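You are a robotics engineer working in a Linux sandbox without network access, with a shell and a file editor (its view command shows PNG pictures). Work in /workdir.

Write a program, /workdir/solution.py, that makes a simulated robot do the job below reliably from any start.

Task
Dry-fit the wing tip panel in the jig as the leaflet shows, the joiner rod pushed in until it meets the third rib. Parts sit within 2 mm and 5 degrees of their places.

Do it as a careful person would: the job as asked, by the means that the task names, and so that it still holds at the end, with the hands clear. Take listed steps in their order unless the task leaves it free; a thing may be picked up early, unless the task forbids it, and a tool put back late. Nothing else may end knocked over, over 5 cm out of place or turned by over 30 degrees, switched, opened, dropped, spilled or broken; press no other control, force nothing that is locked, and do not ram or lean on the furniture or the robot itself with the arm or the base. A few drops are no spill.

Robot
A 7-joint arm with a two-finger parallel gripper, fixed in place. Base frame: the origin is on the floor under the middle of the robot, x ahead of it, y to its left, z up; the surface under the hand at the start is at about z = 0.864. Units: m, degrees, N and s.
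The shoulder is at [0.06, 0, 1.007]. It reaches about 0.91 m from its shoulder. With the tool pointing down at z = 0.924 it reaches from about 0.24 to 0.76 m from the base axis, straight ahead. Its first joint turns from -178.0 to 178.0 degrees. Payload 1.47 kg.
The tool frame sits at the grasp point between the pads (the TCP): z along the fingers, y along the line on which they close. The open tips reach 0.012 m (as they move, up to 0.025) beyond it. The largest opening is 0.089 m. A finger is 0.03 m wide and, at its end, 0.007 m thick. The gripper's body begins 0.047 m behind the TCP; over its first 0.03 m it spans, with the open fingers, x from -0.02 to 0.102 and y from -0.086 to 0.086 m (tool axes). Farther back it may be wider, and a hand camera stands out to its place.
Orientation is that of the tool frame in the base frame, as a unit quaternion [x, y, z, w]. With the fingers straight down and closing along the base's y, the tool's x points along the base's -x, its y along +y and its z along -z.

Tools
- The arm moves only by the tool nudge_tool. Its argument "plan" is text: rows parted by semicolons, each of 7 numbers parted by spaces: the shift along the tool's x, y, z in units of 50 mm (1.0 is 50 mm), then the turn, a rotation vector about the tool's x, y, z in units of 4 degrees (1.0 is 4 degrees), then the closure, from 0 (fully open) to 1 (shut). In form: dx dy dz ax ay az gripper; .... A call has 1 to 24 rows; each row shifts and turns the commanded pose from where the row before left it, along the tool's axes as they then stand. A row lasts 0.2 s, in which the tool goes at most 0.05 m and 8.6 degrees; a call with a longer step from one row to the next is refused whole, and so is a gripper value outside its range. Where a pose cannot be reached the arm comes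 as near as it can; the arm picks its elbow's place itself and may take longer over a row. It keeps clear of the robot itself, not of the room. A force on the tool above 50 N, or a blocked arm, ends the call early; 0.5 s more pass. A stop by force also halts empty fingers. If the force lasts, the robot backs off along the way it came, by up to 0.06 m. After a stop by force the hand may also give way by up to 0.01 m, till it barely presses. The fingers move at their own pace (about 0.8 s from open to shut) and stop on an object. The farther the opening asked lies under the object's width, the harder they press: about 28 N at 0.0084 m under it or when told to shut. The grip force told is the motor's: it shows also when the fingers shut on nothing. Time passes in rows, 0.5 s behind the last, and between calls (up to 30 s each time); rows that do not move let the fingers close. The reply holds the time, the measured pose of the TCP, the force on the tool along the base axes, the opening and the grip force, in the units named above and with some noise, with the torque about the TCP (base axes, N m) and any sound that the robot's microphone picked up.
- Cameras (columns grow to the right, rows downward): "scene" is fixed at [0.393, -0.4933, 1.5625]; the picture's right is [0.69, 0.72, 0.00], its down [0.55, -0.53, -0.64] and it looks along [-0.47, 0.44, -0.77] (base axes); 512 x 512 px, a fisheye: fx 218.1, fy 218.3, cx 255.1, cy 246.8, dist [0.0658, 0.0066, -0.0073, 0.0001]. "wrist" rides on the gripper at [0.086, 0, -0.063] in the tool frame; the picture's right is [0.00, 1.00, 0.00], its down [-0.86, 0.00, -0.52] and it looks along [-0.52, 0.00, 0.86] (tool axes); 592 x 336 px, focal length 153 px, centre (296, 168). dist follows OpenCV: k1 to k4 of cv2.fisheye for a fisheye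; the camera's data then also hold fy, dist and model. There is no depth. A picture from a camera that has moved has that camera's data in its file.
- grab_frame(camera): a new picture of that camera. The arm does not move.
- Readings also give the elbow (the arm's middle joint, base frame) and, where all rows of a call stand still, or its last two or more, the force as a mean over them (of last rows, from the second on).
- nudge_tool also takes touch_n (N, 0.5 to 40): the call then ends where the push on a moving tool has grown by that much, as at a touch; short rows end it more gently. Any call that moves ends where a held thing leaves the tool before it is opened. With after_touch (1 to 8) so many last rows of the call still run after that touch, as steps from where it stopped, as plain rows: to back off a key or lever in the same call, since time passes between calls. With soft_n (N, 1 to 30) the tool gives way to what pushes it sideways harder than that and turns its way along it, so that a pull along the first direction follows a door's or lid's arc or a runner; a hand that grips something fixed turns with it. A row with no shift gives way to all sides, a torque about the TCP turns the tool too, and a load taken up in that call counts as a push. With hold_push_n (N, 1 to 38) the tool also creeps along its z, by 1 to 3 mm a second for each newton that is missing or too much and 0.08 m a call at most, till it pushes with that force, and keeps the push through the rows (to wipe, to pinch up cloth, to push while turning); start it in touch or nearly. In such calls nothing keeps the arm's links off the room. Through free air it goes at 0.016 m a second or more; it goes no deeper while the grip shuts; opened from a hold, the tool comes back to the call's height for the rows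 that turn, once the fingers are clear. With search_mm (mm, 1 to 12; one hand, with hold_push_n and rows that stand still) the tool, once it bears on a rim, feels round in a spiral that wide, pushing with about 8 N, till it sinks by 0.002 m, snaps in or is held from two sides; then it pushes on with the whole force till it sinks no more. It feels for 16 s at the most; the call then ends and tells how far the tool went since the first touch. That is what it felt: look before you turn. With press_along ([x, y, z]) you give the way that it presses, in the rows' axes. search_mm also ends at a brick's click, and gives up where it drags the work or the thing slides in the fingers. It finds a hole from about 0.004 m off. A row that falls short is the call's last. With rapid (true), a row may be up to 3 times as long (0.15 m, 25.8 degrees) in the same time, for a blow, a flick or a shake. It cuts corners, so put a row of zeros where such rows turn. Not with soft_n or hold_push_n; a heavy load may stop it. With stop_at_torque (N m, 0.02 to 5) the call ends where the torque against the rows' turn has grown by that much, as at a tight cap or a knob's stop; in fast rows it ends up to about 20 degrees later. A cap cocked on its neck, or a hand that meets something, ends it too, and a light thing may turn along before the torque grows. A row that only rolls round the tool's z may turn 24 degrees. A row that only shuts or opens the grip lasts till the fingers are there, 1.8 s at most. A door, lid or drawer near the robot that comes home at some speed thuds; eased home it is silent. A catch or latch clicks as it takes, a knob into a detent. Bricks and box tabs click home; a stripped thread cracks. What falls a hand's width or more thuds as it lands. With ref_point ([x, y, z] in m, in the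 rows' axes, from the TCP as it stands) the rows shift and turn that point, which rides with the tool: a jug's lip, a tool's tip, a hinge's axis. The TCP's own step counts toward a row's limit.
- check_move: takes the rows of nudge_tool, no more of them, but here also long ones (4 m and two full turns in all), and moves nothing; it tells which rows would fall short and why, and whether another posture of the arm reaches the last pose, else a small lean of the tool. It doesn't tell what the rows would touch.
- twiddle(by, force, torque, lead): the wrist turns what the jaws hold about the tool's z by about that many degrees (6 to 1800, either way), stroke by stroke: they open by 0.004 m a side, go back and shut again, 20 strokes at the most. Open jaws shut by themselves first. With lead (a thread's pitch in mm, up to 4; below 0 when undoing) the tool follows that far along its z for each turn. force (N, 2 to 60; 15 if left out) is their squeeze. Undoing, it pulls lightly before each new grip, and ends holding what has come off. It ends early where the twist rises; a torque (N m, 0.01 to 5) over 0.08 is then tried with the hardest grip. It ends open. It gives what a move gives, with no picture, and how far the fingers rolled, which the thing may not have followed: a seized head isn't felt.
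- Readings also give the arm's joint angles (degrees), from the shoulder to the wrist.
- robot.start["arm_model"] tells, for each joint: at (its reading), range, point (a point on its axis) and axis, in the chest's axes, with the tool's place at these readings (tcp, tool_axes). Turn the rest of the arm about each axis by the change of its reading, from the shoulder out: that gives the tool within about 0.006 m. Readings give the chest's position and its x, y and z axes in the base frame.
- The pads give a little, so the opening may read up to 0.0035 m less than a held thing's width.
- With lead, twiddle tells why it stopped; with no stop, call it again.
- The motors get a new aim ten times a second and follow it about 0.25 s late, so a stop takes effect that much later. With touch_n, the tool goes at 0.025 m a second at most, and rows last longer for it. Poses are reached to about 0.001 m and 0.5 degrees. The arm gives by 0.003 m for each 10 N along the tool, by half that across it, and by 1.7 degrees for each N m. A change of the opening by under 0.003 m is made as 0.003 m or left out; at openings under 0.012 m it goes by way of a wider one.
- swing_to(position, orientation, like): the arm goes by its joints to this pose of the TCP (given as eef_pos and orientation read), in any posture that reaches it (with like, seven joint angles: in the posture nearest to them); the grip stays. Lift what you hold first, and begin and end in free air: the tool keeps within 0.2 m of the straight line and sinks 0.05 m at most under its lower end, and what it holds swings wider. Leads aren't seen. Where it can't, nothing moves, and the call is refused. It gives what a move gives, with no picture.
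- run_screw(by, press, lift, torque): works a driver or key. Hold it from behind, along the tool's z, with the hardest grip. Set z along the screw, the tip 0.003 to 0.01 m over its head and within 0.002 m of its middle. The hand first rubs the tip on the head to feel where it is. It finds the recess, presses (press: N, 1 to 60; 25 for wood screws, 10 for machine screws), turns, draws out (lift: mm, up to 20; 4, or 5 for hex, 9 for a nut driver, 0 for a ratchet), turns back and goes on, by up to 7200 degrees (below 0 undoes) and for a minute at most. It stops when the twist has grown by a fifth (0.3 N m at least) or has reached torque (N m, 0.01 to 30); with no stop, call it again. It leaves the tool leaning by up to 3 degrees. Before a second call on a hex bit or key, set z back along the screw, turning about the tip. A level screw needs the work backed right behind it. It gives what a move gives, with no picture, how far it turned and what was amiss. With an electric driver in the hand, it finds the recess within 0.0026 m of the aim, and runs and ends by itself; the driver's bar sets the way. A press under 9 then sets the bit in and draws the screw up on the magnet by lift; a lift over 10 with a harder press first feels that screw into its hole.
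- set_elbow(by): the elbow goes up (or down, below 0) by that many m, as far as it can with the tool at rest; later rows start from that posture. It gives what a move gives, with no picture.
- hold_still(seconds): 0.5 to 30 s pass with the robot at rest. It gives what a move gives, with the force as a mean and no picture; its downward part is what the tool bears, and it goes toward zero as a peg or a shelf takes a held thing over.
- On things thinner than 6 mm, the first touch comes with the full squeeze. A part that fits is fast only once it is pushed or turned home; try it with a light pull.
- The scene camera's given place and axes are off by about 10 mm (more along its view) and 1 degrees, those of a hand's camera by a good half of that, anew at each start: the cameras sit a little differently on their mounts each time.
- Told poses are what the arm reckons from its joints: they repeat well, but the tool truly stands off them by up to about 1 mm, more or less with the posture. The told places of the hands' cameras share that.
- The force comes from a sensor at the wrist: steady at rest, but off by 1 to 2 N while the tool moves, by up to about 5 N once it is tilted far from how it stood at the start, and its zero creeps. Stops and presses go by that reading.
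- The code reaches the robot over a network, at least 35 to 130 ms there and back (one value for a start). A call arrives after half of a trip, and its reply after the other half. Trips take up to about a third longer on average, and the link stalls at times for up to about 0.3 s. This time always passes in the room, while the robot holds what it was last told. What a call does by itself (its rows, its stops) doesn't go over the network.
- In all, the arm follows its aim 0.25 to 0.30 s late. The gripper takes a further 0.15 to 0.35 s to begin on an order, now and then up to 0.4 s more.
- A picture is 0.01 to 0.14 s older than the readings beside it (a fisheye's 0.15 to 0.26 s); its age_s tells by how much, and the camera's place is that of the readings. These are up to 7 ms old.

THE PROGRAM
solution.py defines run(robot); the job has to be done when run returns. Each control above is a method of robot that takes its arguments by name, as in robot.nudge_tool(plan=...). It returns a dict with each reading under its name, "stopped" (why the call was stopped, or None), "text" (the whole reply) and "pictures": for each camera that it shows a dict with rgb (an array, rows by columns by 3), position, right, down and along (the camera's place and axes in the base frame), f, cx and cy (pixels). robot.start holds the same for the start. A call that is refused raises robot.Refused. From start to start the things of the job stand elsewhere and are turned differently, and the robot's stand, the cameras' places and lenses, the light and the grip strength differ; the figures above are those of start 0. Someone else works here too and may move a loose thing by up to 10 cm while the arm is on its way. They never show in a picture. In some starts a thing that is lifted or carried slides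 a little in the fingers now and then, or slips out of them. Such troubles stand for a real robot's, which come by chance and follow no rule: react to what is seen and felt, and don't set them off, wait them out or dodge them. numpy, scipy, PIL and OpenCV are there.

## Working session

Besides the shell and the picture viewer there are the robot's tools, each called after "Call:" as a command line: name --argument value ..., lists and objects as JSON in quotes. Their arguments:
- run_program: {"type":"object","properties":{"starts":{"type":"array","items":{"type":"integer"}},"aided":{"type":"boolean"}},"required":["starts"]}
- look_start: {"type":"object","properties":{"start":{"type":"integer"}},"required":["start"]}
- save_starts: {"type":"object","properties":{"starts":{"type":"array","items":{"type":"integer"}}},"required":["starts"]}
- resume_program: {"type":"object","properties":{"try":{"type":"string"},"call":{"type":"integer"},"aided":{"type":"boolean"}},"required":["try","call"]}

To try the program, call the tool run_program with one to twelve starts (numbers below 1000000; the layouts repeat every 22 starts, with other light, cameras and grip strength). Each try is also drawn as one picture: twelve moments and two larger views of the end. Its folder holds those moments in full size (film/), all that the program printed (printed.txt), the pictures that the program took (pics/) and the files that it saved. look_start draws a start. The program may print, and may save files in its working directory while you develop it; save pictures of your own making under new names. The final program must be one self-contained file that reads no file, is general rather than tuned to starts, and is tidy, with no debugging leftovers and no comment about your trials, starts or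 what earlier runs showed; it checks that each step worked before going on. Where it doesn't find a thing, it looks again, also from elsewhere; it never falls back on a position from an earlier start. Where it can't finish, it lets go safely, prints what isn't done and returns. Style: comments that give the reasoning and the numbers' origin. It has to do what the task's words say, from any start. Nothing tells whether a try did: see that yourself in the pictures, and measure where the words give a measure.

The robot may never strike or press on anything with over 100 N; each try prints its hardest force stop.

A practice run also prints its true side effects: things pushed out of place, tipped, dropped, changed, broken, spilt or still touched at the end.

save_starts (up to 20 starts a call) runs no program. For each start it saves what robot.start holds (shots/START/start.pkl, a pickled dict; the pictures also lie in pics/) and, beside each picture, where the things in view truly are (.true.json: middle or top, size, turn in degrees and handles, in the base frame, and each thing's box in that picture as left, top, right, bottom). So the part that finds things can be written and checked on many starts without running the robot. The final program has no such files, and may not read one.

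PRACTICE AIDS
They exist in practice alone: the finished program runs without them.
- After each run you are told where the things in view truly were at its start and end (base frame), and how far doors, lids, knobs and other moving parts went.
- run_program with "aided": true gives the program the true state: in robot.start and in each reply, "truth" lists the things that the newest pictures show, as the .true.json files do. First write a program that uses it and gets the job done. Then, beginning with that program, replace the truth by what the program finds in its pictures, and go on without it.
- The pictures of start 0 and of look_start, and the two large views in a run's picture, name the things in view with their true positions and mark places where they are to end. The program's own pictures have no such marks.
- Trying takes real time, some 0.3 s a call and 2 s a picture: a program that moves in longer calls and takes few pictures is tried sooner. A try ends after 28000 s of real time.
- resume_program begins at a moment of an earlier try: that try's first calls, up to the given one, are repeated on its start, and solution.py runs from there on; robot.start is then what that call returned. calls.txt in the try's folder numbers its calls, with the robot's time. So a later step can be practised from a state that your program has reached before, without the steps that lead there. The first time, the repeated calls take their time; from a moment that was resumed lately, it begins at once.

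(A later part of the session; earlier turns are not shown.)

```bash
cd /workdir && cat src/30_vision.py src/40_arm.py
```

```text
# ---------------------------------------------------------------- seeing

# The hand's frame stands upright between the fingertips, with x toward the camera.
# Nearly shut, the tips reach 25 mm beyond the tool frame, which points down.
TOOL = frame(z=25, roll=180)


def tip_height(opening):
    """How far the fingertips stand over the hand's origin; the fingers swing on an arc."""
    return np.interp(opening, [0, 8, 13, 27, 36, 60, 89], [0.8, -0.1, -0.3, -0.1, 0.5, 4.5, 12.8])


def hand_shape(opening):
    """Fingers, links and palm, with a margin: what the hand hides from its own camera."""
    inner, tip = opening / 2 - 1, tip_height(opening) - 1.5
    side = [(inner, tip), (inner + 10, tip), (inner + 11, tip + 15), (inner + 17, tip + 20),
            (inner + 22, tip + 40), (95, 66), (95, 90), (inner, 90)]
    return [Prism([(sign * y, z) for y, z in side], 0, -17, 17) for sign in (1, -1)] + [box(-25, 25, -95, 95, 66, 120)]


def ramp(values, low, high):
    return np.clip((values - low) / (high - low), 0, 1)


def sample(image, pixels, method=cv2.INTER_LINEAR):
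    pixels = np.clip(pixels, -10, 2000).astype(np.float32)
    return cv2.remap(image, pixels[..., 0], pixels[..., 1], method, borderMode=cv2.BORDER_REPLICATE)


class Camera:
    """The wrist camera's lens, and its place on the hand as told at first and as measured later."""

    def __init__(self, picture, hand):
        self.told = self.mount = inv(hand) @ self.told_pose(picture)
        self.focal = picture["f"]
        self.centre = np.array([picture["cx"], picture["cy"]]) - 0.5     # pixel middles count from 0

    @staticmethod
    def told_pose(picture):
        pose = np.eye(4)
        axes = np.column_stack([picture["right"], picture["down"], picture["along"]])
        pose[:3, :3] = Rotation.from_matrix(axes).as_matrix()
        pose[:3, 3] = 1000 * np.array(picture["position"])
        return pose


class View:
    """One wrist picture and the pose of the hand that took it."""

    def __init__(self, camera, picture, hand, opening):
        self.camera, self.hand = camera, hand.copy()
        # The camera's axes are told with one more decimal than the tool's quaternion.
        self.hand[:3, :3] = (Camera.told_pose(picture) @ inv(camera.told))[:3, :3]
        self.image = picture["rgb"].astype(np.float32) / 255
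        # The lens blurs the light itself, so only in linear values do edges keep their place.
        self.light = self.image ** 2.2
        self.gripper = Body(hand_shape(opening), self.hand)
        self.known = np.zeros(self.image.shape[:2], np.float32)

    @property
    def eye(self):
        return self.hand @ self.camera.mount

    def pixels(self, points):
        local = carry(inv(self.eye), points)
        return local[..., :2] / np.maximum(local[..., 2:], 1e-3) * self.camera.focal + self.camera.centre

    def shows(self, points, bodies=()):
        """Which points lie inside the picture, with neither the hand nor these bodies in the way."""
        pixels = self.pixels(points)
        shown = np.all((pixels > 4) & (pixels < np.array(self.image.shape[1::-1]) - 5), axis=1)
        for body in (self.gripper, *bodies):
            left = np.flatnonzero(shown)
            back = inv(body.pose)
            starts = carry(back, points[left])
            ways = carry(back, self.eye[:3, 3]) - starts
            ways /= norm(ways, axis=1, keepdims=True)
            for prism in body.shape:
                shown[left[prism.blocks(starts + 0.3 * ways, ways)]] = False
        return shown

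    def outline(self, pose, parts, others=(), spacing=2.5):
        """Points on the edges that should show of the parts (bodies within the frame at pose),
        in that frame, and the edges' normals in the picture."""
        edges = []
        for part in parts:
            own = np.vstack([prism.edges for prism in part.shape]) @ part.pose[:3, :3].T
            own[:, :2] += part.pose[:3, 3]
            edges.append(own)
        edges = np.vstack(edges)
        ends = self.pixels(carry(pose, edges[:, :2]))
        counts = np.clip(norm(ends[:, 1] - ends[:, 0], axis=1) / spacing, 0.6, 150).round().astype(int)
        edges = np.repeat(edges, counts, axis=0)
        share = np.concatenate([(np.arange(count) + 0.5) / count for count in counts])
        along = edges[:, 1] - edges[:, 0]
        points = edges[:, 0] + share[:, None] * along
        facing = np.einsum("nij,nj->ni", edges[:, 2:], carry(inv(pose), self.eye[:3, 3]) - points) > 0
        sharp = np.sum(edges[:, 2] * edges[:, 3], axis=1) < 0.6
        keep = np.flatnonzero((facing[:, 0] != facing[:, 1]) | (facing[:, 0] & sharp))
        keep = keep[self.shows(carry(pose, points[keep]), [*placed(pose, parts), *others])]
        points, along = points[keep], along[keep]
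        run = self.pixels(carry(pose, points + 0.01 * along)) - self.pixels(carry(pose, points))
        return points, run[:, ::-1] * [-1, 1] / (norm(run, axis=1, keepdims=True) + 1e-12)

    def nearest_edges(self, pixels, normals, reach):
        """How far along each normal the nearest good edge lies (px), and a weight for it."""
        steps = np.arange(-reach - 1, reach + 1.01, 0.25)
        line = pixels[:, None] + steps[:, None] * normals[:, None]
        aside = (normals[:, ::-1] * [-1, 1])[:, None]
        profile = sum(sample(self.light, line + shift * aside, cv2.INTER_CUBIC) for shift in (-0.8, 0, 0.8)) / 3
        # Contrast counts relative to the brightness, since the arm's shadow is deep.
        bright = np.abs(profile).mean(axis=(1, 2))[:, None] + 1e-3
        contrast = norm(profile[:, 4:] - profile[:, :-4], axis=2) / (bright + 0.2 * np.sqrt(bright))
        before, peak, after, steps = contrast[:, :-2], contrast[:, 1:-1], contrast[:, 2:], steps[3:-3]
        merit = peak * ((peak >= before) & (peak > after)) * np.exp(-(steps / reach) ** 2)
        best = np.arange(len(pixels)), merit.argmax(axis=1)
        bend = np.minimum(before[best] - 2 * peak[best] + after[best], -1e-9)
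        offsets = steps[best[1]] + np.clip(0.125 * (before[best] - after[best]) / bend, -0.25, 0.25)
        return offsets, ramp(peak[best], 0.1, 0.4) * (merit[best] > 0)

    @cached_property
    def gradients(self):
        smooth = cv2.GaussianBlur(self.image, (0, 0), 0.6)
        scale = cv2.blur(self.image.mean(axis=2), (5, 5))[..., None] + 0.2
        return [cv2.Sobel(smooth, -1, *way, scale=1 / 8) / scale for way in ((1, 0), (0, 1))]

    def edge_strength(self, pixels, normals):
        """0 to 1: how clearly an edge with that normal runs through each pixel. What is overlooked counts as faint."""
        dx, dy = (sample(gradient, pixels) for gradient in self.gradients)
        nx, ny = normals.astype(np.float32).T[..., None]
        clear = np.maximum(norm(dx * nx + dy * ny, axis=-1) - norm(dy * nx - dx * ny, axis=-1), 0)
        return np.where(sample(self.known, pixels) > 0.5, 0.1, clear / (clear + 0.12))

    def overlook(self, bodies):
        """Takes the hand and the edges of these bodies out of edge_strength, so that only what is new counts."""
        rows, columns = np.indices(self.known.shape)
        rays = np.c_[(np.c_[columns.ravel(), rows.ravel()] - self.camera.centre) / self.camera.focal, np.ones(rows.size)]
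        self.known = 1 - self.shows(carry(self.eye, 300 * rays)).reshape(rows.shape).astype(np.float32)
        for pixel in self.pixels(self.outline(np.eye(4), bodies, spacing=1)[0]):
            cv2.circle(self.known, (16 * pixel).astype(int).tolist(), 16, 1, -1, shift=4)


def slopes(function, count):
    """The function's value at zero and its derivatives there, on a last axis."""
    value = function(np.zeros(count))
    return value, np.stack([(function(step) - value) / 0.01 for step in 0.01 * np.eye(count)], axis=-1)


def robust_step(residuals, jacobian, weights, scale, sigma, prior):
    """One weighted least squares step that outliers hardly pull on. The unknowns stand at
    prior and are held to zero with the spreads in sigma."""
    hold = 1 / np.maximum(sigma, 1e-4) ** 2
    step = np.zeros(len(hold))
    for _ in range(6):
        # An edge point is good to about 0.4 px, as neighbours share their errors.
        trust = weights / (1 + ((residuals - jacobian @ step) / scale) ** 2) / 0.4 ** 2
        matrix = jacobian.T @ (trust[:, None] * jacobian) + np.diag(hold)
        step = np.linalg.solve(matrix, jacobian.T @ (trust * residuals) - hold * prior)
    return step


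Fit = namedtuple("Fit", "pose support")


def fit(views, pose, parts, sigma, others=(), reaches=(2, 1.5, 1.25)):
    """Moves a group of parts till their edges lie on those in the views. Sigma tells how far the
    pose may be off in its own axes; support is the share of the edges that were found."""
    guess, support = pose, 0.0
    for reach in reaches:
        found = []
        for view in views:
            points, normals = view.outline(pose, parts, others)
            if len(points):
                pixels, jacobian = slopes(lambda six: view.pixels(carry(pose @ twist(six), points)), 6)
                found.append((*view.nearest_edges(pixels, normals, reach), np.einsum("ni,nij->nj", normals, jacobian)))
        if sum(len(entry[0]) for entry in found) < 8:
            return Fit(guess, 0.0)
        offsets, weights, jacobian = map(np.concatenate, zip(*found))
        step = robust_step(offsets, jacobian, weights, reach / 3, sigma, untwist(inv(guess) @ pose))
        pose = pose @ twist(step)
        support = np.mean((np.abs(offsets - jacobian @ step) < 0.7) & (weights > 0.2))
    return Fit(pose, support)


def comb(views, pose, parts, spans, steps, others=(), most=350, pieces=1):
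    """Tries every pose on a grid round the given one, spans to either side in its own six axes, with at most
    so many edge points a view. Gives the pose whose edges lie best on the pictures', and how well they do.
    Over several pieces of the outline that is a geometric mean, which one strong edge cannot carry."""
    axes = [np.arange(-np.ceil(span / step), np.ceil(span / step) + 1) * step
            for span, step in zip(spans, np.broadcast_to(steps, 6))]
    grid = np.stack(np.meshgrid(*axes), axis=-1).reshape(-1, 6)
    scores = np.zeros(len(grid))
    for view in views:
        points, normals = view.outline(pose, parts, others)
        if len(points) < 8:
            continue
        every = len(points) // most + 1
        points, normals = points[::every], normals[::every]
        for some in np.array_split(np.arange(len(grid)), len(grid) // 1500 + 1):
            turned = points @ Rotation.from_rotvec(grid[some, 3:], degrees=True).as_matrix().transpose(0, 2, 1)
            strength = view.edge_strength(view.pixels(carry(pose, turned + grid[some, None, :3])), normals)
            logs = [np.log(piece.mean(axis=1) + 0.02) for piece in np.array_split(strength, pieces, axis=1)]
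            scores[some] += np.exp(np.mean(logs, axis=0)) / len(views)
    return (pose @ twist(grid[scores.argmax()]) if scores.any() else pose), scores.max()


def seek(views, near, shape, known):
    """Finds a long thing that lies anyhow within 100 mm and 60 degrees of the level frame near, and up to 36 mm over it.
    The first view tells along which lines it may lie, the others how high and how steeply. Gives poses and scores."""
    core, (length, width, height) = core_of(shape), size_of(shape)
    step = np.degrees(3 / length)                        # the turn that moves its ends by 1.5 mm
    # What is higher than wide may have fallen over, and what is thin besides may lean on something.
    rolls, tilt = ((0, 90, -90, 45, -45), 24) if height > 3 * width else ((0, 90, -90) if height > width else (0,), 0)
    lines, found = [], []
    for roll, aside, yaw in product(rolls, (-70, 0, 70), range(-52, 53, 15)):
        lying = [Body(shape, frame(roll=roll) @ inv(core))]
        start = near @ frame(0, aside, 18 + (width if roll else height) / 2, yaw)
        lines.append((*comb(views[:1], start, lying, (36, 35, 0, 0, 0, 7.5), (12, 1.5, 1, 1, 1, step), most=64, pieces=8), lying))
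    for pose, _, lying in sorted(lines, key=lambda line: -line[1])[:10]:
        for spans, steps, most in (((0, 7.5, 18, 0, 12 * step, 3 * step), (1, 1.5, 2, 1, 1.5 * step, step), 48),
                                   ((70, 1, 0, 0, 0, 0), 1, 200),
                                   ((2, 2, 1, tilt, step, step), (1, 1, 1, 8, step, step), 120)):
            pose, _ = comb(views, pose, lying, spans, steps, most=most, pieces=8)
        pose = fit(views, pose, lying, (2, 1, 1, tilt / 4, 0.5, 0.5), known, reaches=(2, 2, 1.5, 1.25)).pose
        found.append((pose @ lying[0].pose, comb(views, pose, lying, np.zeros(6), 1, pieces=8)[1]))
    DEBUG[:] = found  #D
    return found


class Map:
    """What a view shows of a level plane, as if seen from straight above."""
    CELL = 2.5

    def __init__(self, view, middle, radius):
        self.middle = np.array(middle, float)
        ticks = np.arange(-int(radius / self.CELL), int(radius / self.CELL) + 1) * self.CELL
        self.points = self.middle + np.stack(np.meshgrid(ticks, ticks, [0.0]), axis=-1)[:, :, 0]
        self.shown = view.shows(self.points.reshape(-1, 3)).reshape(len(ticks), -1)
        self.rgb = sample(cv2.GaussianBlur(view.image, (0, 0), 0.5), view.pixels(self.points))

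    def patches(self, likeness, length, width, count=3):
        """The best places for a rectangle that is alike inside and unlike round its rim, as
        (contrast, pose), with the pose's x along the length."""
        likeness = (likeness * self.shown).astype(np.float32)
        size, hub = likeness.shape, (len(likeness) // 2,) * 2
        inner = np.array([int(length / self.CELL) | 1, int(width / self.CELL) | 1])
        outer = inner + 10
        best, heading = np.full(size, -1.0), np.zeros(size)
        for yaw in range(0, 180, 3):
            turn = cv2.getRotationMatrix2D(hub, yaw, 1)
            turned = cv2.warpAffine(likeness, turn, size)
            inside, around = (cv2.boxFilter(turned, -1, cells.tolist(), normalize=False, borderType=cv2.BORDER_CONSTANT)
                              for cells in (inner, outer))
            contrast = inside / inner.prod() - (around - inside) / (outer.prod() - inner.prod())
            contrast = cv2.warpAffine(contrast, turn, size, flags=cv2.INTER_LINEAR | cv2.WARP_INVERSE_MAP)
            heading[contrast > best] = yaw
            best = np.maximum(best, contrast)
        found = []
        for _ in range(count):
            cell = np.unravel_index(best.argmax(), size)
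            found.append((best[cell], frame(*self.points[cell], heading[cell])))
            best[norm(self.points - self.points[cell], axis=2) < 0.6 * length] = -1
        return found


def blueness(rgb):
    """Blue over red: about 0.35 for the bench, 0.6 for balsa, 1 for paper and 1.3 for the stands."""
    return rgb[..., 2] / (rgb[..., 0] + 0.01)


def paper_white(rgb):
    return ramp(blueness(rgb), 0.72, 0.85) * ramp(rgb.min(axis=-1), 0.3, 0.5)


def stand_blue(rgb):
    """Grey-blue, with the gaps filled where ribs or sticks lie on it."""
    blue = cv2.blur(ramp(blueness(rgb), 1.0, 1.15) * ramp(rgb[..., 2], 0.12, 0.2), (2, 2))
    return cv2.morphologyEx(blue, cv2.MORPH_CLOSE, cv2.getStructuringElement(cv2.MORPH_ELLIPSE, (13, 13)))


def balsa_pale(rgb):
    return ramp(blueness(rgb), 0.42, 0.6) * ramp(-blueness(rgb), -0.9, -0.78) * ramp(rgb[..., 0], 0.2, 0.5)


def calibrate(camera, views, seen, height):
    """Measures the camera's mount from views of the jig with the hand turned different
    ways. Seen holds the jig's pose as each view has it, height is the plan's as the fingertips
    felt it. Gives the jig's pose."""
    marks = []
    for view, pose in zip(views, seen):
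        points, normals = view.outline(pose, alone(JIG))
        pixels = view.pixels(carry(pose, points))
        offsets, weights = view.nearest_edges(pixels, normals, 1.25)
        marks.append((points, normals, pixels + offsets[:, None] * normals, weights))
    mount, jig = camera.mount, level(seen[-1], height)

    def places(unknowns):
        camera.mount = mount @ twist(unknowns[:6])
        result = []
        for view, (points, normals, found, _), slip in zip(views, marks, unknowns[12:].reshape(-1, 6)):
            pose = view.hand @ twist(slip) @ inv(view.hand) @ jig @ twist(unknowns[6:12])
            result.append(np.sum((view.pixels(carry(pose, points)) - found) * normals, axis=1))
        return np.concatenate(result)

    # The mount is off by some 6 mm and 0.6 degrees, and the arm by about 0.4 mm in each posture.
    sigma = np.r_[[8] * 3, [1] * 3, 20, 20, 0.15, 0.2, 0.2, 5, np.tile([0.4] * 3 + [0.12] * 3, len(views))]
    weights, unknowns = np.concatenate([mark[3] for mark in marks]), np.zeros(len(sigma))
    for scale in (30, 3, 0.5, 0.4):
        misses, jacobian = slopes(lambda change: places(unknowns + change), len(sigma))
        unknowns = unknowns + robust_step(-misses, jacobian, weights, scale, sigma, unknowns)
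    if np.median(np.abs(places(unknowns))) > 0.5:
        raise Trouble("the views of the jig do not agree")
    return jig @ twist(unknowns[6:12])


# ---------------------------------------------------------------- moving

SHOULDER = np.array([60.0, 0.0])
FULL_OPENING = 88.8


def bearing(pose):
    """The direction from the shoulder to a pose."""
    x, y = pose[:2, 3] - SHOULDER
    return np.degrees(np.arctan2(y, x))


def wrist_turn(pose):
    """The hand's heading against the arm's; the last joint follows it, and ends at 175 degrees."""
    return wrap(angles(pose)[0] - bearing(pose))


def unwound(hand):
    """The same grip, turned the way round that leaves the wrist most room."""
    return min((hand, hand @ frame(yaw=180)), key=lambda hand: abs(wrist_turn(hand)))


def spare_reach(pose):
    """What is left of the arm's length. By the arm model, the wrist lies 272 mm behind the fingertips
    and 76 mm nearer the shoulder, and upper arm and forearm make 649 mm."""
    up = pose[:3, 2]
    out = pose[:3, 3] + 272 * up - [*SHOULDER, 1007]
    across = out - (out @ up) * up
    return 649 - norm(out - 76 * across / norm(across))


def leaning(pose, swivel=None, least=0):
    """The pose, tilted back as far as it takes to reach it: about the y axis of the swivel frame,
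    or else about the fingertips and straight toward the robot."""
    swivel = frame(*pose[:3, 3], bearing(pose)) if swivel is None else swivel
    for lean in range(least, 36):
        tilted = swivel @ frame(pitch=-lean) @ inv(swivel) @ pose
        if spare_reach(tilted) > 12:
            break
    return tilted


def above(pose, height):
    return frame(z=height) @ pose


class Arm:
    """Moves the hand frame. Rows count from the commanded pose, so that is kept as the aim."""

    def __init__(self, robot):
        self.robot = robot
        self.closure = 0.0
        self.hold(None)
        self.note(robot.start)
        self.aim = self.pose
        self.camera = Camera(robot.start["pictures"]["wrist"], self.pose)

    def note(self, reply):
        tool = np.eye(4)
        tool[:3, :3] = Rotation.from_quat(reply["orientation"]).as_matrix()
        tool[:3, 3] = 1000 * np.array(reply["eef_pos"])
        self.pose = tool @ inv(TOOL)
        self.opening = 1000 * reply["grip_width"]
        self.force = np.array(reply["contact_force"], float)
        self.torque = np.array(reply["torque"], float)
        self.reply = reply

    def fits(self, width):
        """Whether the fingers have shut on that width. The pads give by up to 0.6 mm, and the ribs differ by as much."""
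        return self.closure == 1 and abs(self.opening - width) < 1.5

    def hold(self, part, held=None):
        """From now on the fingers are watched. Held is the part's pose in the hand."""
        self.part, self.held, self.width = part, held, self.opening if part else None

    def check_hold(self):
        if self.part and not self.fits(self.width):
            # A part that has only turned between the pads stops them again; empty fingers run shut.
            part, held = self.part, self.held
            self.hold(None)
            self.grip(0)
            if self.fits(0):
                raise Dropped(part, self.pose @ held)
            self.hold(part, held)

    def look(self):
        picture = self.robot.grab_frame(camera="wrist")["pictures"]["wrist"]
        return View(self.camera, picture, self.pose, self.opening)

    def way_to(self, goal, stride):
        """Poses along the straight line. The wrist turns the way round that avoids its stop, and the
        lean is carried over apart from that turn, so that it keeps pointing at the robot."""
        start, end = (np.r_[pose[:3, 3], untwist(pose @ inv(level(pose)))[3:], angles(pose)[0]] for pose in (self.aim, goal))
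        end[6] = start[6] + wrap(bearing(goal) - bearing(self.aim)) + wrist_turn(goal) - wrist_turn(self.aim)
        count = int(max(norm(end[:3] - start[:3]) / stride, norm(end[3:] - start[3:]) / 8)) + 1
        return [twist(step[:6]) @ frame(yaw=step[6]) for step in np.linspace(start, end, count + 1)[1:]]

    def plan(self, poses):
        rows = []
        for before, after in zip([self.aim, *poses], poses):
            row = untwist(inv(before @ TOOL) @ after @ TOOL) / [50, 50, 50, 4, 4, 4]
            rows.append(" ".join(f"{value:.5f}" for value in (*row, self.closure)))
        return "; ".join(rows)

    def follow(self, poses, **options):
        """Runs through the poses, one row each. Tells why the robot stopped early, if it did."""
        for first in range(0, len(poses), 24):
            some = poses[first:first + 24]
            self.note(self.robot.nudge_tool(plan=self.plan(some), **options))
            if self.reply["stopped"]:
                # After a stop the commanded pose lies on the rows' line, as far along as the hand got.
                line = (before @ twist(share * untwist(inv(before) @ after))
                        for before, after in zip([self.aim, *some], some) for share in np.linspace(-0.5, 1, 25))
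                self.aim = min(line, key=lambda pose: norm(untwist(inv(pose) @ self.pose)))
                break
            self.aim = some[-1]
        self.check_hold()
        return self.reply["stopped"]

    def go(self, goal, stride=40):
        """A move through free air. What it misses by tells how far the aim had drifted."""
        for _ in range(2):
            stopped = self.follow(self.way_to(goal, stride))
            miss = untwist(inv(goal) @ self.pose)
            if not stopped and norm(miss[:3]) < 2.5 and norm(miss[3:]) < 1.5:
                return
            if stopped:
                break
            self.square_up()
        raise Trouble(f"the arm did not get through ({stopped or 'out of reach'})")

    def swing(self, goal, like=None):
        """A move by the joints, as a rule into the posture with the elbow up and the wrist unwound."""
        tool = goal @ TOOL
        like = like or [bearing(goal), 10, 0, 90, 0, 80, -wrist_turn(goal)]
        self.note(self.robot.swing_to(position=(tool[:3, 3] / 1000).tolist(), like=[float(angle) for angle in like],
                                      orientation=Rotation.from_matrix(tool[:3, :3]).as_quat().tolist()))
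        self.aim = self.pose if self.reply["stopped"] else goal
        self.check_hold()

    def square_up(self):
        """Each touch leaves some doubt about the commanded pose. A swing on the spot sets it anew, where one is allowed."""
        with suppress(self.robot.Refused):
            self.swing(self.pose, self.reply["joint angles"])

    def rise(self, z, stride=40):
        if self.aim[2, 3] < z - 0.5:
            self.go(leaning(above(self.aim, z - self.aim[2, 3])), stride)

    def travel(self, goal, clear):
        """Up to a clear height, across and down; the way up is saved if the hand is over the goal already."""
        if norm((goal - self.aim)[:2, 3]) > 12 or norm(untwist(inv(goal) @ self.aim)[3:]) > 5:
            self.rise(clear)
        self.go(leaning(above(goal, max(min(clear, self.aim[2, 3]) - goal[2, 3], 0))))
        if self.aim[2, 3] > goal[2, 3] + 0.5 and self.feel(goal, 6, 20):
            raise Trouble("the hand met something on its way down")

    def feel(self, goal, force, stride=5):
        """Moves till the push has grown by that force; tells whether it met something."""
        return bool(self.follow(self.way_to(goal, stride), touch_n=force))

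    def touch(self, goal, force, stride=3):
        """As feel, for a measurement: noise may stop the hand in the air, but hardly twice in one place."""
        for _ in range(8):
            before = self.pose
            if not self.feel(goal, force, stride):
                return False
            if norm((self.pose - before)[:3, 3]) < 1:
                return True
        return False

    def set_opening(self, opening):
        self.closure = float(np.clip(1 - opening / FULL_OPENING, 0, 1))

    def grip(self, opening):
        """Works the fingers with the arm at rest."""
        self.set_opening(opening)
        self.follow([self.aim] * 3)
```

```bash
cd /workdir && cat src/50_job.py
```

```text
# ---------------------------------------------------------------- the job

class Job:
    def __init__(self, robot):
        self.arm = Arm(robot)
        self.first_view = View(self.arm.camera, robot.start["pictures"]["wrist"], self.arm.pose, self.arm.opening)
        self.jig = None
        self.bench = BENCH_Z
        self.white = None                # the plan's colour in this camera
        self.stands = {}                 # the stands' poses as last seen, by name
        self.waiting = list(PARTS)       # parts that are still on their stands
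        self.fitted = []                 # bodies in the jig's frame

    def jig_candidates(self):
        """White patches of the plan's size, from where the arm starts and then from all round."""
        arm, view = self.arm, self.first_view
        for turn in (0, 0, 50, -100, 150, -200):
            if view is None:
                arm.swing(frame(*SHOULDER, BENCH_Z + 300, bearing(self.first_view.hand) + turn) @ frame(400))
                view = arm.look()
            plane = Map(view, [*SHOULDER, BENCH_Z + BOARD], 900)
            for contrast, pose in plane.patches(paper_white(plane.rgb), 330, 190, count=2):
                if contrast > 0.35 and norm(pose[:2, 3] - SHOULDER) < 750:
                    yield pose
            view = None

    def find_jig(self):
        arm = self.arm
        for rough in self.jig_candidates():
            arm.swing(frame(*rough[:2, 3], rough[2, 3] + 200, bearing(rough)) @ frame(-50))
            view = arm.look()
            plane = Map(view, rough[:3, 3], 330)
            rough = plane.patches(paper_white(plane.rgb), 330, 190)[0][1]
            # The blocks on the plan tell the root end from the tip.
            seen = max((self.spot_jig(view, rough @ frame(yaw=yaw), 3) for yaw in (0, 180)), key=lambda f: f.support)
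            if seen.support > 0.55:
                return view, seen.pose
        raise Trouble("the jig is nowhere to be seen")

    def spot_jig(self, view, rough, turn):
        """Till it is measured, the camera may stand up to 15 mm off its told place, so the search is wide."""
        pose, _ = comb([view], rough, alone(JIG), (24, 24, 15, 0, 0, turn), (2, 2, 3, 1, 1, 1.5))
        return fit([view], pose, alone(JIG), (5, 5, 5, 1, 1, 1), reaches=(3, 2, 1.5, 1.25))

    def survey(self):
        """Finds the jig, feels its height and measures the camera on it."""
        arm = self.arm
        view, rough = self.find_jig()
        views, seen = [view], [rough]
        rough = level(rough, BENCH_Z + BOARD)
        arm.set_opening(0)
        # Turning the hand shows where the camera stands, and moving it along the jig which way it faces.
        for x, y, z, yaw in ((0, -10, 70, 0), (-90, -20, 70, 90), (0, -10, 70, 180), (110, -20, 70, 90), (50, 0, 25, 90)):
            arm.go(leaning(rough @ frame(x, y, z, yaw)))
            view = arm.look()
            found = self.spot_jig(view, seen[-1], 1)
            print('   jig', six(inv(seen[-1]) @ found.pose), found.support)  #D
            if found.support > 0.5:
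                views.append(view)
                seen.append(found.pose)
        if len(views) < 5:
            raise Trouble("the jig was lost from sight")
        if not arm.touch(rough @ frame(50, 0, -12, 90), 1.5):
            raise Trouble("the fingertips did not meet the plan")
        height = arm.pose[2, 3] + tip_height(arm.opening)
        self.jig = level(calibrate(arm.camera, views, seen, height))
        print('   survey', six(self.jig), untwist(inv(arm.camera.told) @ arm.camera.mount))  #D
        self.bench = height - BOARD
        self.white = np.median(Map(views[0], self.jig[:3, 3], 60).rgb, axis=(0, 1))
        arm.rise(height + 60)
        arm.square_up()

    # ------------------------------------------------------------ finding the parts

    def load(self, stand):
        """A stand with the parts that are still on it."""
        bodies = [Body(part.shape, part.stored) for part in self.waiting if part.stand is stand]
        return bodies + (alone(stand.shape) if stand.shape else [])

    def spot(self, view, stand):
        """The poses at which a view seems to show that stand, the best first."""
        plane = Map(view, [*view.eye[:2, 3], self.bench + stand.height], 350)
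        likeness = (stand_blue if stand.shape else balsa_pale)(plane.rgb / self.white)
        known = [(self.jig, (330, 190))] + [(self.stands[other.name], other.extent) for other in STANDS
                                            if other is not stand and other.name in self.stands]
        for pose, extent in known:
            likeness *= np.any(np.abs(carry(inv(pose), plane.points)[..., :2]) > np.divide(extent, 2), axis=-1)
        found = []
        for contrast, patch in plane.patches(likeness, *stand.patch):
            for yaw in stand.yaws if contrast > 0.12 else ():
                rough = level(patch, self.bench) @ frame(yaw=yaw)
                pose, _ = comb([view], rough, self.load(stand), (36, 30, 0, 0, 0, 12), 2)
                found.append(fit([view], pose, self.load(stand), (4, 4, 0.3, 0.1, 0.1, 3), reaches=(3, 2, 1.5, 1.25)))
        return [seen.pose for seen in sorted(found, key=lambda seen: -seen.support) if seen.support > 0.68]

    def sightings(self, stand):
        """Where a stand may be: where it was seen last, then whatever shows from places round the jig."""
        arm = self.arm
        spots = [self.jig @ frame(x, y) for x, y in
                 ((0, -190), (270, -90), (-270, -130), (-330, -20), (-150, -220), (150, -220), (250, 40), (-430, -130))]
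        if stand.name in self.stands:
            yield self.stands[stand.name]
            spots.insert(0, self.stands.pop(stand.name))
        for spot in spots:
            arm.set_opening(FULL_OPENING)
            arm.travel(leaning(frame(*spot[:2, 3], self.bench + 170, bearing(spot)) @ frame(-50)), self.bench + CLEAR)
            yield from self.spot(arm.look(), stand)[:2]

    def grip_on(self, part, pose):
        """The hand's pose on a part. The rod is taken by its nearer end. The tip block may lie any way
        round and far off; it is then taken low, with the camera outward, to be set down again nearer."""
        if part is JOINER_ROD:
            return leaning(max((pose @ frame(yaw=yaw) @ part.grip for yaw in (0, 180)), key=spare_reach))
        grip = pose @ part.grip
        if part is BLOCK and (spare_reach(grip) < 12 or abs(wrist_turn(grip)) > 150):
            grip = unwound(pose @ frame(0, -10, 14, 90))
        return leaning(grip)

    def which_way(self, rough):
        """Seen along its length the block looks much the same from either end, so it is looked at from the side."""
        arm = self.arm
        arm.set_opening(0)
        arm.travel(leaning(unwound(above(rough, CLEAR))), self.bench + CLEAR)
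        view, block = arm.look(), alone(TIP_BLOCK)
        ways = (comb([view], rough @ turn, block, (9, 12, 0, 0, 0, 4), 1.5)[0] for turn in (frame(), frame(0, -7, 0, 180)))
        return max((fit([view], way, block, (3, 3, 1, 0.2, 0.2, 2)) for way in ways), key=lambda seen: seen.support)

    def visit(self, part):
        """Brings the hand over a part's place on its stand. Gives the view from there and the stand's pose in it."""
        arm, load = self.arm, self.load(part.stand)
        for rough in self.sightings(part.stand):
            if part is BLOCK:
                seen = self.which_way(rough)
                print('   flips', seen.support)  #D
                if seen.support < 0.55:
                    continue
                rough = level(seen.pose, rough[2, 3])
            arm.set_opening(part.width + part.play)
            arm.travel(leaning(above(self.grip_on(part, rough @ part.stored), 45)), self.bench + CLEAR)
            view = arm.look()
            # The search spans more than the 28 mm from slot to slot, by which the holder is easily mistaken.
            pose, _ = comb([view], rough, load, (36, 8, 0, 0, 0, 3), 1)
            stand = fit([view], pose, load, (3, 3, 1, 0.2, 0.2, 1))
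            print(part.name, 'stand', six(inv(rough) @ stand.pose), stand.support)  #D
            if stand.support > 0.6:
                self.stands[part.stand.name] = level(stand.pose, rough[2, 3])
                return view, stand.pose
        raise Trouble(f"the {part.stand.name} is nowhere to be seen")

    def in_place(self, views, part, stand):
        """A part as it lies in its place on a stand. It has little play there, except along its length."""
        core = core_of(part.shape)
        body = [Body(part.shape, inv(core))]
        others = placed(stand, [body for body in self.load(part.stand) if body.pose is not part.stored])
        pose, _ = comb(views, stand @ part.stored @ core, body, (10, 1, 0, 0, 0, 0), 0.5, others)
        seen = fit(views, pose, body, (1, 1, 0.3, 0.2, 0.3, 0.5), others)
        print('   part', six(inv(stand @ part.stored @ core) @ seen.pose), seen.support)  #D
        return Fit(level(seen.pose @ inv(core)), seen.support)

    def sort_ribs(self):
        """The ribs in the order of their stations: the two bored ones, which are dark, come first."""
        view, holder = self.visit(HELD_RIBS[1])
        # Green over red on a rib's back is 0.7 for the dark plywood and 0.8 for balsa, in light or shade.
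        back = np.linspace([0, 30, 19], [0, 60, 10.2], 20)
        colours = [np.median(sample(view.image, view.pixels(carry(holder @ rib.stored, back))[None])[0], axis=0) / self.white
                   for rib in HELD_RIBS]
        order = np.argsort([green / red for red, green, _ in colours])
        return [HELD_RIBS[slot] for slot in (*sorted(order[:2]), *sorted(order[2:]))]

    # ------------------------------------------------------------ taking and letting go

    def close_on(self, grip, opening, beyond=0):
        """Comes down to a grip with the fingers that far apart, and shuts them unless something is in the way."""
        arm = self.arm
        arm.set_opening(opening)
        arm.travel(leaning(above(grip, 28)), self.bench + CLEAR)
        if not arm.feel(above(grip, -beyond), 3) or arm.pose[2, 3] < grip[2, 3] + 2 + beyond:
            arm.grip(0)
        print('   grip', arm.opening, arm.force, six(inv(grip) @ arm.pose))  #D

    def lift(self, part, held):
        arm = self.arm
        arm.hold(part, held)
        arm.go(leaning(above(arm.aim, 25)), 8)
        arm.rise(self.bench + CLEAR)

    def take(self, part, pose):
        """Takes a part that lies at that pose and lifts it clear. Tells whether the fingers got it."""
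        arm = self.arm
        grip = self.grip_on(part, pose)
        if part is JOINER_ROD and (inv(pose) @ grip)[0, 3] > 0:
            pose = pose @ frame(yaw=180)
        self.close_on(grip, part.width + part.play)
        if not arm.fits(part.width):
            self.release(part.width + part.play)
            return False
        # The jaws centre the part and square it; its place along and between them stays as it lay.
        hold = inv(pose) @ arm.pose
        square = frame(yaw=90 * round(angles(hold)[0] / 90))
        hold = inv(square) @ hold
        self.waiting = [other for other in self.waiting if other is not part]
        self.lift(part, inv(square @ frame(hold[0, 3], 0, hold[2, 3], pitch=angles(hold)[1])))
        return True

    def pick(self, part):
        """Fetches a part from its stand. If it is not seen there, or the fingers miss it, it is searched for."""
        for attempt in range(4):
            try:
                view, stand = self.visit(part)
            except Trouble:
                if part is BLOCK:
                    raise
                # The stand may not have been recognised because the part is gone from it.
                self.waiting = [other for other in self.waiting if other is not part]
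                view, stand = self.visit(part)
            seen = self.in_place([view], part, stand)
            if self.take(part, seen.pose if seen.support > 0.4 and attempt % 2 == 0 else self.recover(part, seen.pose)):
                return
        raise Trouble(f"the fingers did not get hold of the {part.name}")

    def release(self, opening):
        self.arm.hold(None)
        self.arm.grip(opening)
        self.withdraw()

    def withdraw(self):
        arm = self.arm
        arm.follow(arm.way_to(above(arm.aim, 25), 10))
        arm.square_up()
        arm.rise(self.bench + CLEAR)
```

```bash
cd /workdir && cat src/55_recover.py
```

```text
    # ------------------------------------------------------------ bringing back what has strayed

    def surroundings(self):
        """All that is known to stand on the bench."""
        bodies = placed(self.jig, alone(JIG + BUILDING_BOARD) + self.fitted)
        for stand in STANDS:
            if stand.name in self.stands:
                bodies += placed(self.stands[stand.name], self.load(stand))
        return bodies

    def look_over(self, line):
        """Three views that step across a line toward the jig. They keep away from the shelves beyond the tip end
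        of the bench, and from the leaflet's ledge."""
        arm, views = self.arm, []
        arm.set_opening(0)
        for aside in np.copysign([0, 40, 80], (inv(line) @ self.jig)[1, 3]):
            spot = self.jig @ frame(*np.clip(carry(inv(self.jig) @ line, [0, aside, 0])[:2], (-480, -280), (390, 60)))
            arm.travel(leaning(frame(*spot[:2, 3], self.bench + 85, bearing(spot)) @ frame(-40)), self.bench + CLEAR)
            views.append(arm.look())
        return views

    def covered(self, points):
        """Which of these points would meet something on their way straight down from above."""
        met = np.zeros(len(points), bool)
        for body in self.surroundings():
            for prism in body.shape:
                met |= prism.blocks(carry(inv(body.pose), points), np.tile(body.pose[2, :3], (len(points), 1)))
        return met

    def could_rest(self, part, pose):
        """Whether a part could lie like that: not sunk in the bench, and with its middle between the places where it
        bears on something. The pictures tell its place to about 3 mm."""
        points, aside = carry(pose, points_on(part.shape)), level(pose @ core_of(part.shape))[:3, 1]
        borne = points[:, 2] < self.bench + 4
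        for step in (-3, 0, 3):
            borne |= self.covered(points + step * aside - [0, 0, 4])
        if not borne.any() or points[:, 2].min() < self.bench - 3.5:
            return False
        footing = cv2.convexHull(points[borne, :2].astype(np.float32))
        return cv2.pointPolygonTest(footing, points[:, :2].mean(axis=0).tolist(), True) > -1.5

    def back_in_place(self, views, part):
        """The part as it is seen in its place. What has dropped on its stand may have shifted that, too."""
        stand, load = part.stand, self.load(part.stand)
        rough, _ = comb(views, self.stands[stand.name], load, (8, 8, 0, 0, 0, 4), 1, most=120)
        seen = fit(views, rough, load, (2, 2, 0.5, 0.1, 0.1, 1))
        print('   stand', six(inv(self.stands[stand.name]) @ seen.pose), seen.support)  #D
        if seen.support < 0.55:
            return seen
        self.stands[stand.name] = level(seen.pose, self.bench)
        return self.in_place(views, part, seen.pose)

    def search(self, part, pose):
        """Finds a part that was last at that pose. A find counts for less if it is far from there, or if nothing
        known would hold it up. A clear one scores 0.33 or more; a fainter one is taken when all looks are spent."""
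        core = core_of(part.shape)
        last = level(pose @ core)
        lines = [last @ frame(*move) for move in ((0, 0), (0, 0, 0, 180), (0, 90), (0, -90), (0, 0, 0, 90), (0, 0, 0, -90))]
        lines.insert(1, self.stands[part.stand.name] @ part.stored @ core)
        best, score = None, 0.22
        while lines:
            line = lines.pop(0)
            views = self.look_over(line)
            if part.stand.shape and (seen := self.back_in_place(views, part)).support > 0.6:
                return seen.pose
            known, before = self.surroundings(), score
            for view in views:
                view.overlook(known)
            over_jig = np.all(np.abs((inv(self.jig) @ line)[:2, 3]) < (165, 80))
            for first in range(3):
                for found, clear in seek(views[first:] + views[:first], level(line, self.bench + BOARD * over_jig), part.shape, known):
                    clear *= 1 - 0.25 * ramp(norm((found @ core - last)[:2, 3]), 30, 120)
                    clear *= 1 if self.could_rest(part, found) else 0.6
                    if clear > score:
                        best, score = found, clear
                print('   seek', six(inv(self.jig) @ (pose if best is None else best) @ core), score)  #D
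                if score > 0.45:
                    break
            if best is not None and norm(untwist(inv(line) @ level(best @ core))[[1, 5]]) < 30:
                if score > 0.33:
                    return best
            elif score > before:
                lines.insert(0, level(best @ core))              # a second look, from right over it
        if best is None:
            raise Trouble(f"the {part.name} is nowhere to be seen")
        return best

    def hindrance(self, hand, opening):
        """How much stands in the fingers' way as they come down to that pose and shut. What they would merely
        come to rest on in the last 2.5 mm does not count. The camera's housing has to keep off the leaflet's ledge."""
        profile = [(y, 0) for y in np.arange(8.4, -opening / 2, -2.8)] + [(11.2, 7), (14, 7), (16.8, 20), (19.6, 30)]
        fingers = [(x, side * (opening / 2 + y), z + 2.5) for x in np.linspace(-16.5, 16.5, 12) for side in (1, -1) for y, z in profile]
        overhang = carry(inv(self.jig) @ hand, [(102, -25, 80), (102, 25, 80)])[:, 1].max() - LEDGE
        return self.covered(carry(hand, fingers)).sum() + 10 * max(overhang, 0)

    def roomiest_grip(self, part, pose, line):
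        """The hand's pose and opening across a part that lies along that line, where the fingers find most room.
        A rib's round nose would slip out of them and its tail's tip would turn, so they keep off the ends."""
        points, grips = carry(inv(line) @ pose, points_on(part.shape)), []
        reach = np.copysign(size_of(part.shape)[0] / 2 - 17, (inv(line) @ pose @ core_of(part.shape))[0, 0])
        for play, depth, x in product((12, 8), (14, 7), sorted(reach * np.linspace(-0.5, 1, 19), key=abs)):
            section = points[np.abs(points[:, 0] - x) < 16]
            low, high = section.min(axis=0), section.max(axis=0)
            z = max(low[2] - 0.7, high[2] - depth, self.bench + 0.7 - line[2, 3])
            grips.append((leaning(unwound(line @ frame(x, (low[1] + high[1]) / 2, z))), high[1] - low[1] + play))
        return min(grips, key=lambda grip: self.hindrance(*grip))

    def pin_down(self, part, line):
        """Sets the shut fingertips on the middle of a part that lies on its side. Tells how much higher it is than it seemed."""
        arm = self.arm
        top = size_of(part.shape)[1] / 2 - tip_height(0)
        hands = (leaning(unwound(line @ frame(0, y, top, yaw))) for yaw in (0, 90) for y in (0, 4, -4, 8, -8))
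        hand = min(hands, key=lambda hand: self.hindrance(hand, 0))
        arm.set_opening(0)
        arm.travel(leaning(above(hand, 15)), self.bench + CLEAR)
        arm.touch(above(hand, -8), 1.5)
        print('   pinned', six(inv(hand) @ arm.pose), arm.force)  #D
        return arm.pose[2, 3] - hand[2, 3]

    def drag_clear(self, part, pose, line):
        """Draws the pinned part to where the fingers find room beside it, if they do not as it lies. Gives the shift.
        The part follows the fingertips for about two thirds of their way."""
        arm = self.arm

        def crowding(move):
            shift, stroke = (line @ frame(*share * move) @ inv(line) for share in (1, 1.4))
            return (self.hindrance(*self.roomiest_grip(part, shift @ pose, shift @ line)) + self.hindrance(stroke @ arm.pose, 0)
                    + self.covered(carry(above(shift @ pose, 2.5), points_on(part.shape))).sum())

        moves = np.array(list(product((0, 15, -15, 30, -30), (0, 6, -6, 12, -12))))
        move = min(sorted(moves, key=norm), key=crowding)
        if move.any():
            arm.follow(arm.way_to(line @ frame(*1.4 * move) @ inv(line) @ arm.aim, 3), hold_push_n=3)
            print('   drag', move, crowding(move), six(inv(line) @ arm.pose), arm.force, arm.reply['stopped'])  #D
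        self.withdraw()
        return move

    def set_down(self, goal, held, moves=()):
        """Brings the frame that the hand holds down to the goal and lets go."""
        arm = self.arm
        arm.travel(above(goal, 20) @ inv(held), self.bench + CLEAR)
        self.seat(goal, held, moves, 3, beyond=5)
        self.release(arm.opening + 9)

    def stow(self):
        """Sets the held part down in its place on its stand, and gives that place. The tip block's is from then on
        the floor of the emptied rib holder, which is free and within easy reach."""
        arm, part = self.arm, self.arm.part
        if part is BLOCK:
            rests = (self.stands[RIBS.name] @ frame(0, -6, 7.7, yaw) for yaw in (90, -90))
            self.stands[BARE.name] = max(rests, key=lambda pose: (inv(self.jig) @ pose @ inv(arm.held))[0, 0])
        goal = self.stands[part.stand.name] @ part.stored
        if part.shape in (SPAR, TOP_SPAR, DOWEL, ROD):           # these are the same either way round
            goal = min((goal, goal @ frame(yaw=180)), key=lambda goal: abs(wrist_turn(goal @ inv(arm.held))))
        core = core_of(part.shape)
        self.set_down(goal @ core, arm.held @ core, [1.5 * ACROSS, ROUND, 2.5 * ACROSS])
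        self.waiting.append(part)
        return goal

    def prop_rib(self):
        """Leans a rib that is held by its edges on the board's front edge, and pushes its foot toward the board,
        which raises it. Gives a frame on that edge, with y pointing over the board, and the rib's pose."""
        arm, core, slope = self.arm, core_of(RIB), 35
        # The fingertips' plane runs through the edge. The lower finger, 7.5 mm thick, all but touches the bench as
        # it opens, so that the foot cannot skid away.
        opening = arm.opening + 6
        down = (BOARD - 0.5) / np.sin(np.radians(slope)) - 7.5 - opening / 2
        crown_up = frame(yaw=0 if arm.held[1, 2] > 0 else 180)
        lying = crown_up @ arm.held @ core
        letting_go = frame(roll=slope) @ frame(-lying[0, 3], -down) @ crown_up
        # The fingers push with their narrow side, which is flat all the way up, and pass over the stick rest's floor.
        pushing = frame(0, -42, 4 - BOARD, 90)

        def crowding(edge):
            return (self.hindrance(edge @ letting_go, opening) + self.hindrance(edge @ pushing, 0)
                    + self.hindrance(edge @ frame(0, -2, 0.7), 14)
                    + self.covered(carry(above(edge @ letting_go @ arm.held, 2), points_on(RIB))).sum())

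        edge = min((self.jig @ frame(x, FRONT_EDGE) for x in sorted(range(-90, 91, 5), key=abs)), key=crowding)
        arm.travel(above(edge @ letting_go, 15), self.bench + CLEAR)
        arm.feel(edge @ letting_go, 2, 3)
        print('   prop', six(inv(self.jig) @ edge), crowding(edge), bool(arm.reply['stopped']), six(inv(edge @ letting_go) @ arm.pose), arm.force)  #D
        self.release(opening)

        arm.set_opening(0)
        arm.travel(leaning(unwound(edge @ pushing)), self.bench + CLEAR)
        # The fingers rise with the foot, lest it jam, and leave the rib leaning by 15 degrees.
        for y, z in ((11, 0), (9.8, 3)):
            arm.follow(arm.way_to(edge @ frame(0, y, z) @ inv(edge) @ arm.aim, 1.5))
        print('   pushed', bool(arm.reply['stopped']), six(inv(edge) @ arm.pose), arm.force)  #D
        arm.follow([edge @ frame(0, -3) @ inv(edge) @ arm.aim])
        self.withdraw()
        return edge, edge @ frame(0, -2, 13.5 - BOARD, 180 * round(angles(lying)[0] / 180)) @ inv(core)

    def prop_spar(self):
        """Lays the spar, which is held by its edges, on the clamps, clear of the root post. Between two of them one finger
        pushes it back till its foot tips onto the plan, and the other then pushes the foot in. Gives as prop_rib does."""
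        arm, held = self.arm, self.arm.held @ core_of(SPAR)
        edge = self.jig @ frame(35, SPAR_Y + 11, 8.8, 180)
        self.set_down(edge @ frame(0, 3, 1.5), frame(*held[:3, 3], 0 if held[1, 2] > 0 else 180))
        arm.set_opening(30)
        arm.travel(leaning(unwound(edge @ frame(0, 3, -8))), self.bench + CLEAR)
        arm.grip(21)
        start = arm.aim
        for y in (-6.5, 2, -1):
            arm.feel(edge @ frame(0, y) @ inv(edge) @ start, 12, 2)
            print('   pushed', bool(arm.reply['stopped']), six(inv(edge) @ arm.pose), arm.force)  #D
        return edge, edge @ frame(0, -2, -8.8)

    def take_by_faces(self, part):
        """Changes from a grip on the edges of a rib or the spar to one on its faces. Tells where the part was left."""
        edge, pose = self.prop_rib() if part.shape is RIB else self.prop_spar()
        self.close_on(leaning(unwound(edge @ frame(0, -2, 0.7 if part.shape is RIB else -4))), 16)
        if self.arm.fits(part.width):
            self.lift(part, inv(self.arm.pose) @ pose)
        else:
            self.release(16)
        return pose

    def stand_up(self, line, side):
        """Stands the tip block up from its side. The hand takes it leaning 18 degrees one way and ends leaning 40
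        the other, which is past the 47 degrees at which the block tips onto its underside."""
        arm, (_, thickness, height), core = self.arm, size_of(TIP_BLOCK), core_of(TIP_BLOCK)
        # One fingertip meets the crown low down, and the other pad the far upper edge, 30 mm from it.
        grip = unwound(line @ frame(-20 * side, -height / 2, 6.5 - thickness / 2, roll=18) @ frame(0, 15))
        self.close_on(grip, 40)
        if not 25 < arm.opening < 33:
            self.release(40)
            return
        hinge = inv(grip) @ line @ frame(0, height / 2, -thickness / 2)
        goal = self.stands[RIBS.name] @ frame(0, 8, 7.7, 180)
        arm.hold(BLOCK, inv(grip) @ line @ inv(core))
        arm.go(above(arm.aim, 12), 8)
        arm.go(above(goal, 12) @ frame(roll=-58) @ inv(hinge))
        arm.feel(above(goal, -6) @ frame(roll=-58) @ inv(hinge), 2, 3)
        print('   hinge', six(inv(goal) @ arm.pose @ hinge))  #D
        arm.hold(None)
        arm.grip(38)
        arm.follow(arm.way_to(arm.aim @ frame(z=30), 3))
        self.withdraw()

    def bring_back(self, part, pose):
        """The next move that brings a strayed part nearer to its place. Tells about where it lies then."""
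        arm, core = self.arm, core_of(part.shape)
        yaw, pitch, roll = angles(pose @ core)
        upright = frame(*(pose @ core)[:3, 3], yaw, pitch)
        # The line runs along the part, in the sense that has a fallen part's top on its right.
        side = 1 if roll > 0 else -1
        line = upright @ frame(yaw=90 - 90 * side)
        if part is BLOCK:
            # A fallen tip block is first laid on the floor of the emptied rib holder, and turned up there.
            bed = self.stands[RIBS.name] @ frame(0, -6, 7.7 + part.width / 2, 180)
            print('   off the bed', six(inv(bed) @ line), roll)  #D
            if abs(roll) > 75 and np.all(np.abs(untwist(inv(bed) @ line)[[0, 1, 2, 5]]) < (30, 8, 4, 10)):
                self.stand_up(level(line), side)
                return pose
        line, flat = level(line), abs(roll) > 70
        if flat:
            # The pictures tell its height and roll too roughly for a grip on 3 mm of edge.
            higher = self.pin_down(part, line)
            pose, line = above(frame(*line[:3, 3], yaw, pitch, 90 * side) @ inv(core), higher), above(line, higher)
            move = self.drag_clear(part, pose, line) if abs(higher) < 6 else np.zeros(2)
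            if move.any() or abs(higher) >= 6:
                return line @ frame(*move) @ inv(line) @ pose
        grip, opening = self.roomiest_grip(part, pose, line)
        print('   grab', six(inv(line) @ grip), opening, self.hindrance(grip, opening))  #D
        self.close_on(grip, opening, 0 if flat else 2.5)
        if arm.closure < 1 or arm.opening < (6 if flat else 1.5):
            self.release(opening)
            return pose
        # The jaws centre the part, and so make its place between them as it was seen.
        grip = above(grip, arm.pose[2, 3] - grip[2, 3])
        if part is BLOCK:
            self.lift(part, inv(grip) @ pose)
            self.set_down(bed, inv(grip) @ line)
            return bed @ inv(line) @ pose
        if part.shape in (RIB, SPAR) and not arm.fits(part.width):
            self.lift(part, inv(grip) @ pose)
            pose = self.take_by_faces(part)
        else:
            self.lift(part, inv(grip) @ upright @ inv(core))
        return self.stow() if arm.part else pose

    def recover(self, part, pose):
        """Brings a part that has dropped or been moved back onto its stand. Gives its pose there."""
        core, length = core_of(part.shape), size_of(part.shape)[0]
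        for _ in range(8):
            self.waiting = [other for other in self.waiting if other is not part]
            pose = self.search(part, pose)
            if part is BLOCK:
                self.stands[BARE.name] = level(pose)
            ends = carry(inv(self.stands[part.stand.name] @ part.stored @ core) @ pose @ core, np.outer((1, -1), (length / 2, 0, 0)))
            if pose[2, 2] > 0.97 and np.all(np.abs(ends) < (length / 2 + 11, 2.5, 2.5)):
                self.waiting.append(part)
                return level(pose)
            try:
                pose = self.bring_back(part, pose)
            except Dropped as drop:
                print('DROPPED again', drop)  #D
                pose = drop.pose
        raise Trouble(f"the {part.name} could not be brought back")
```

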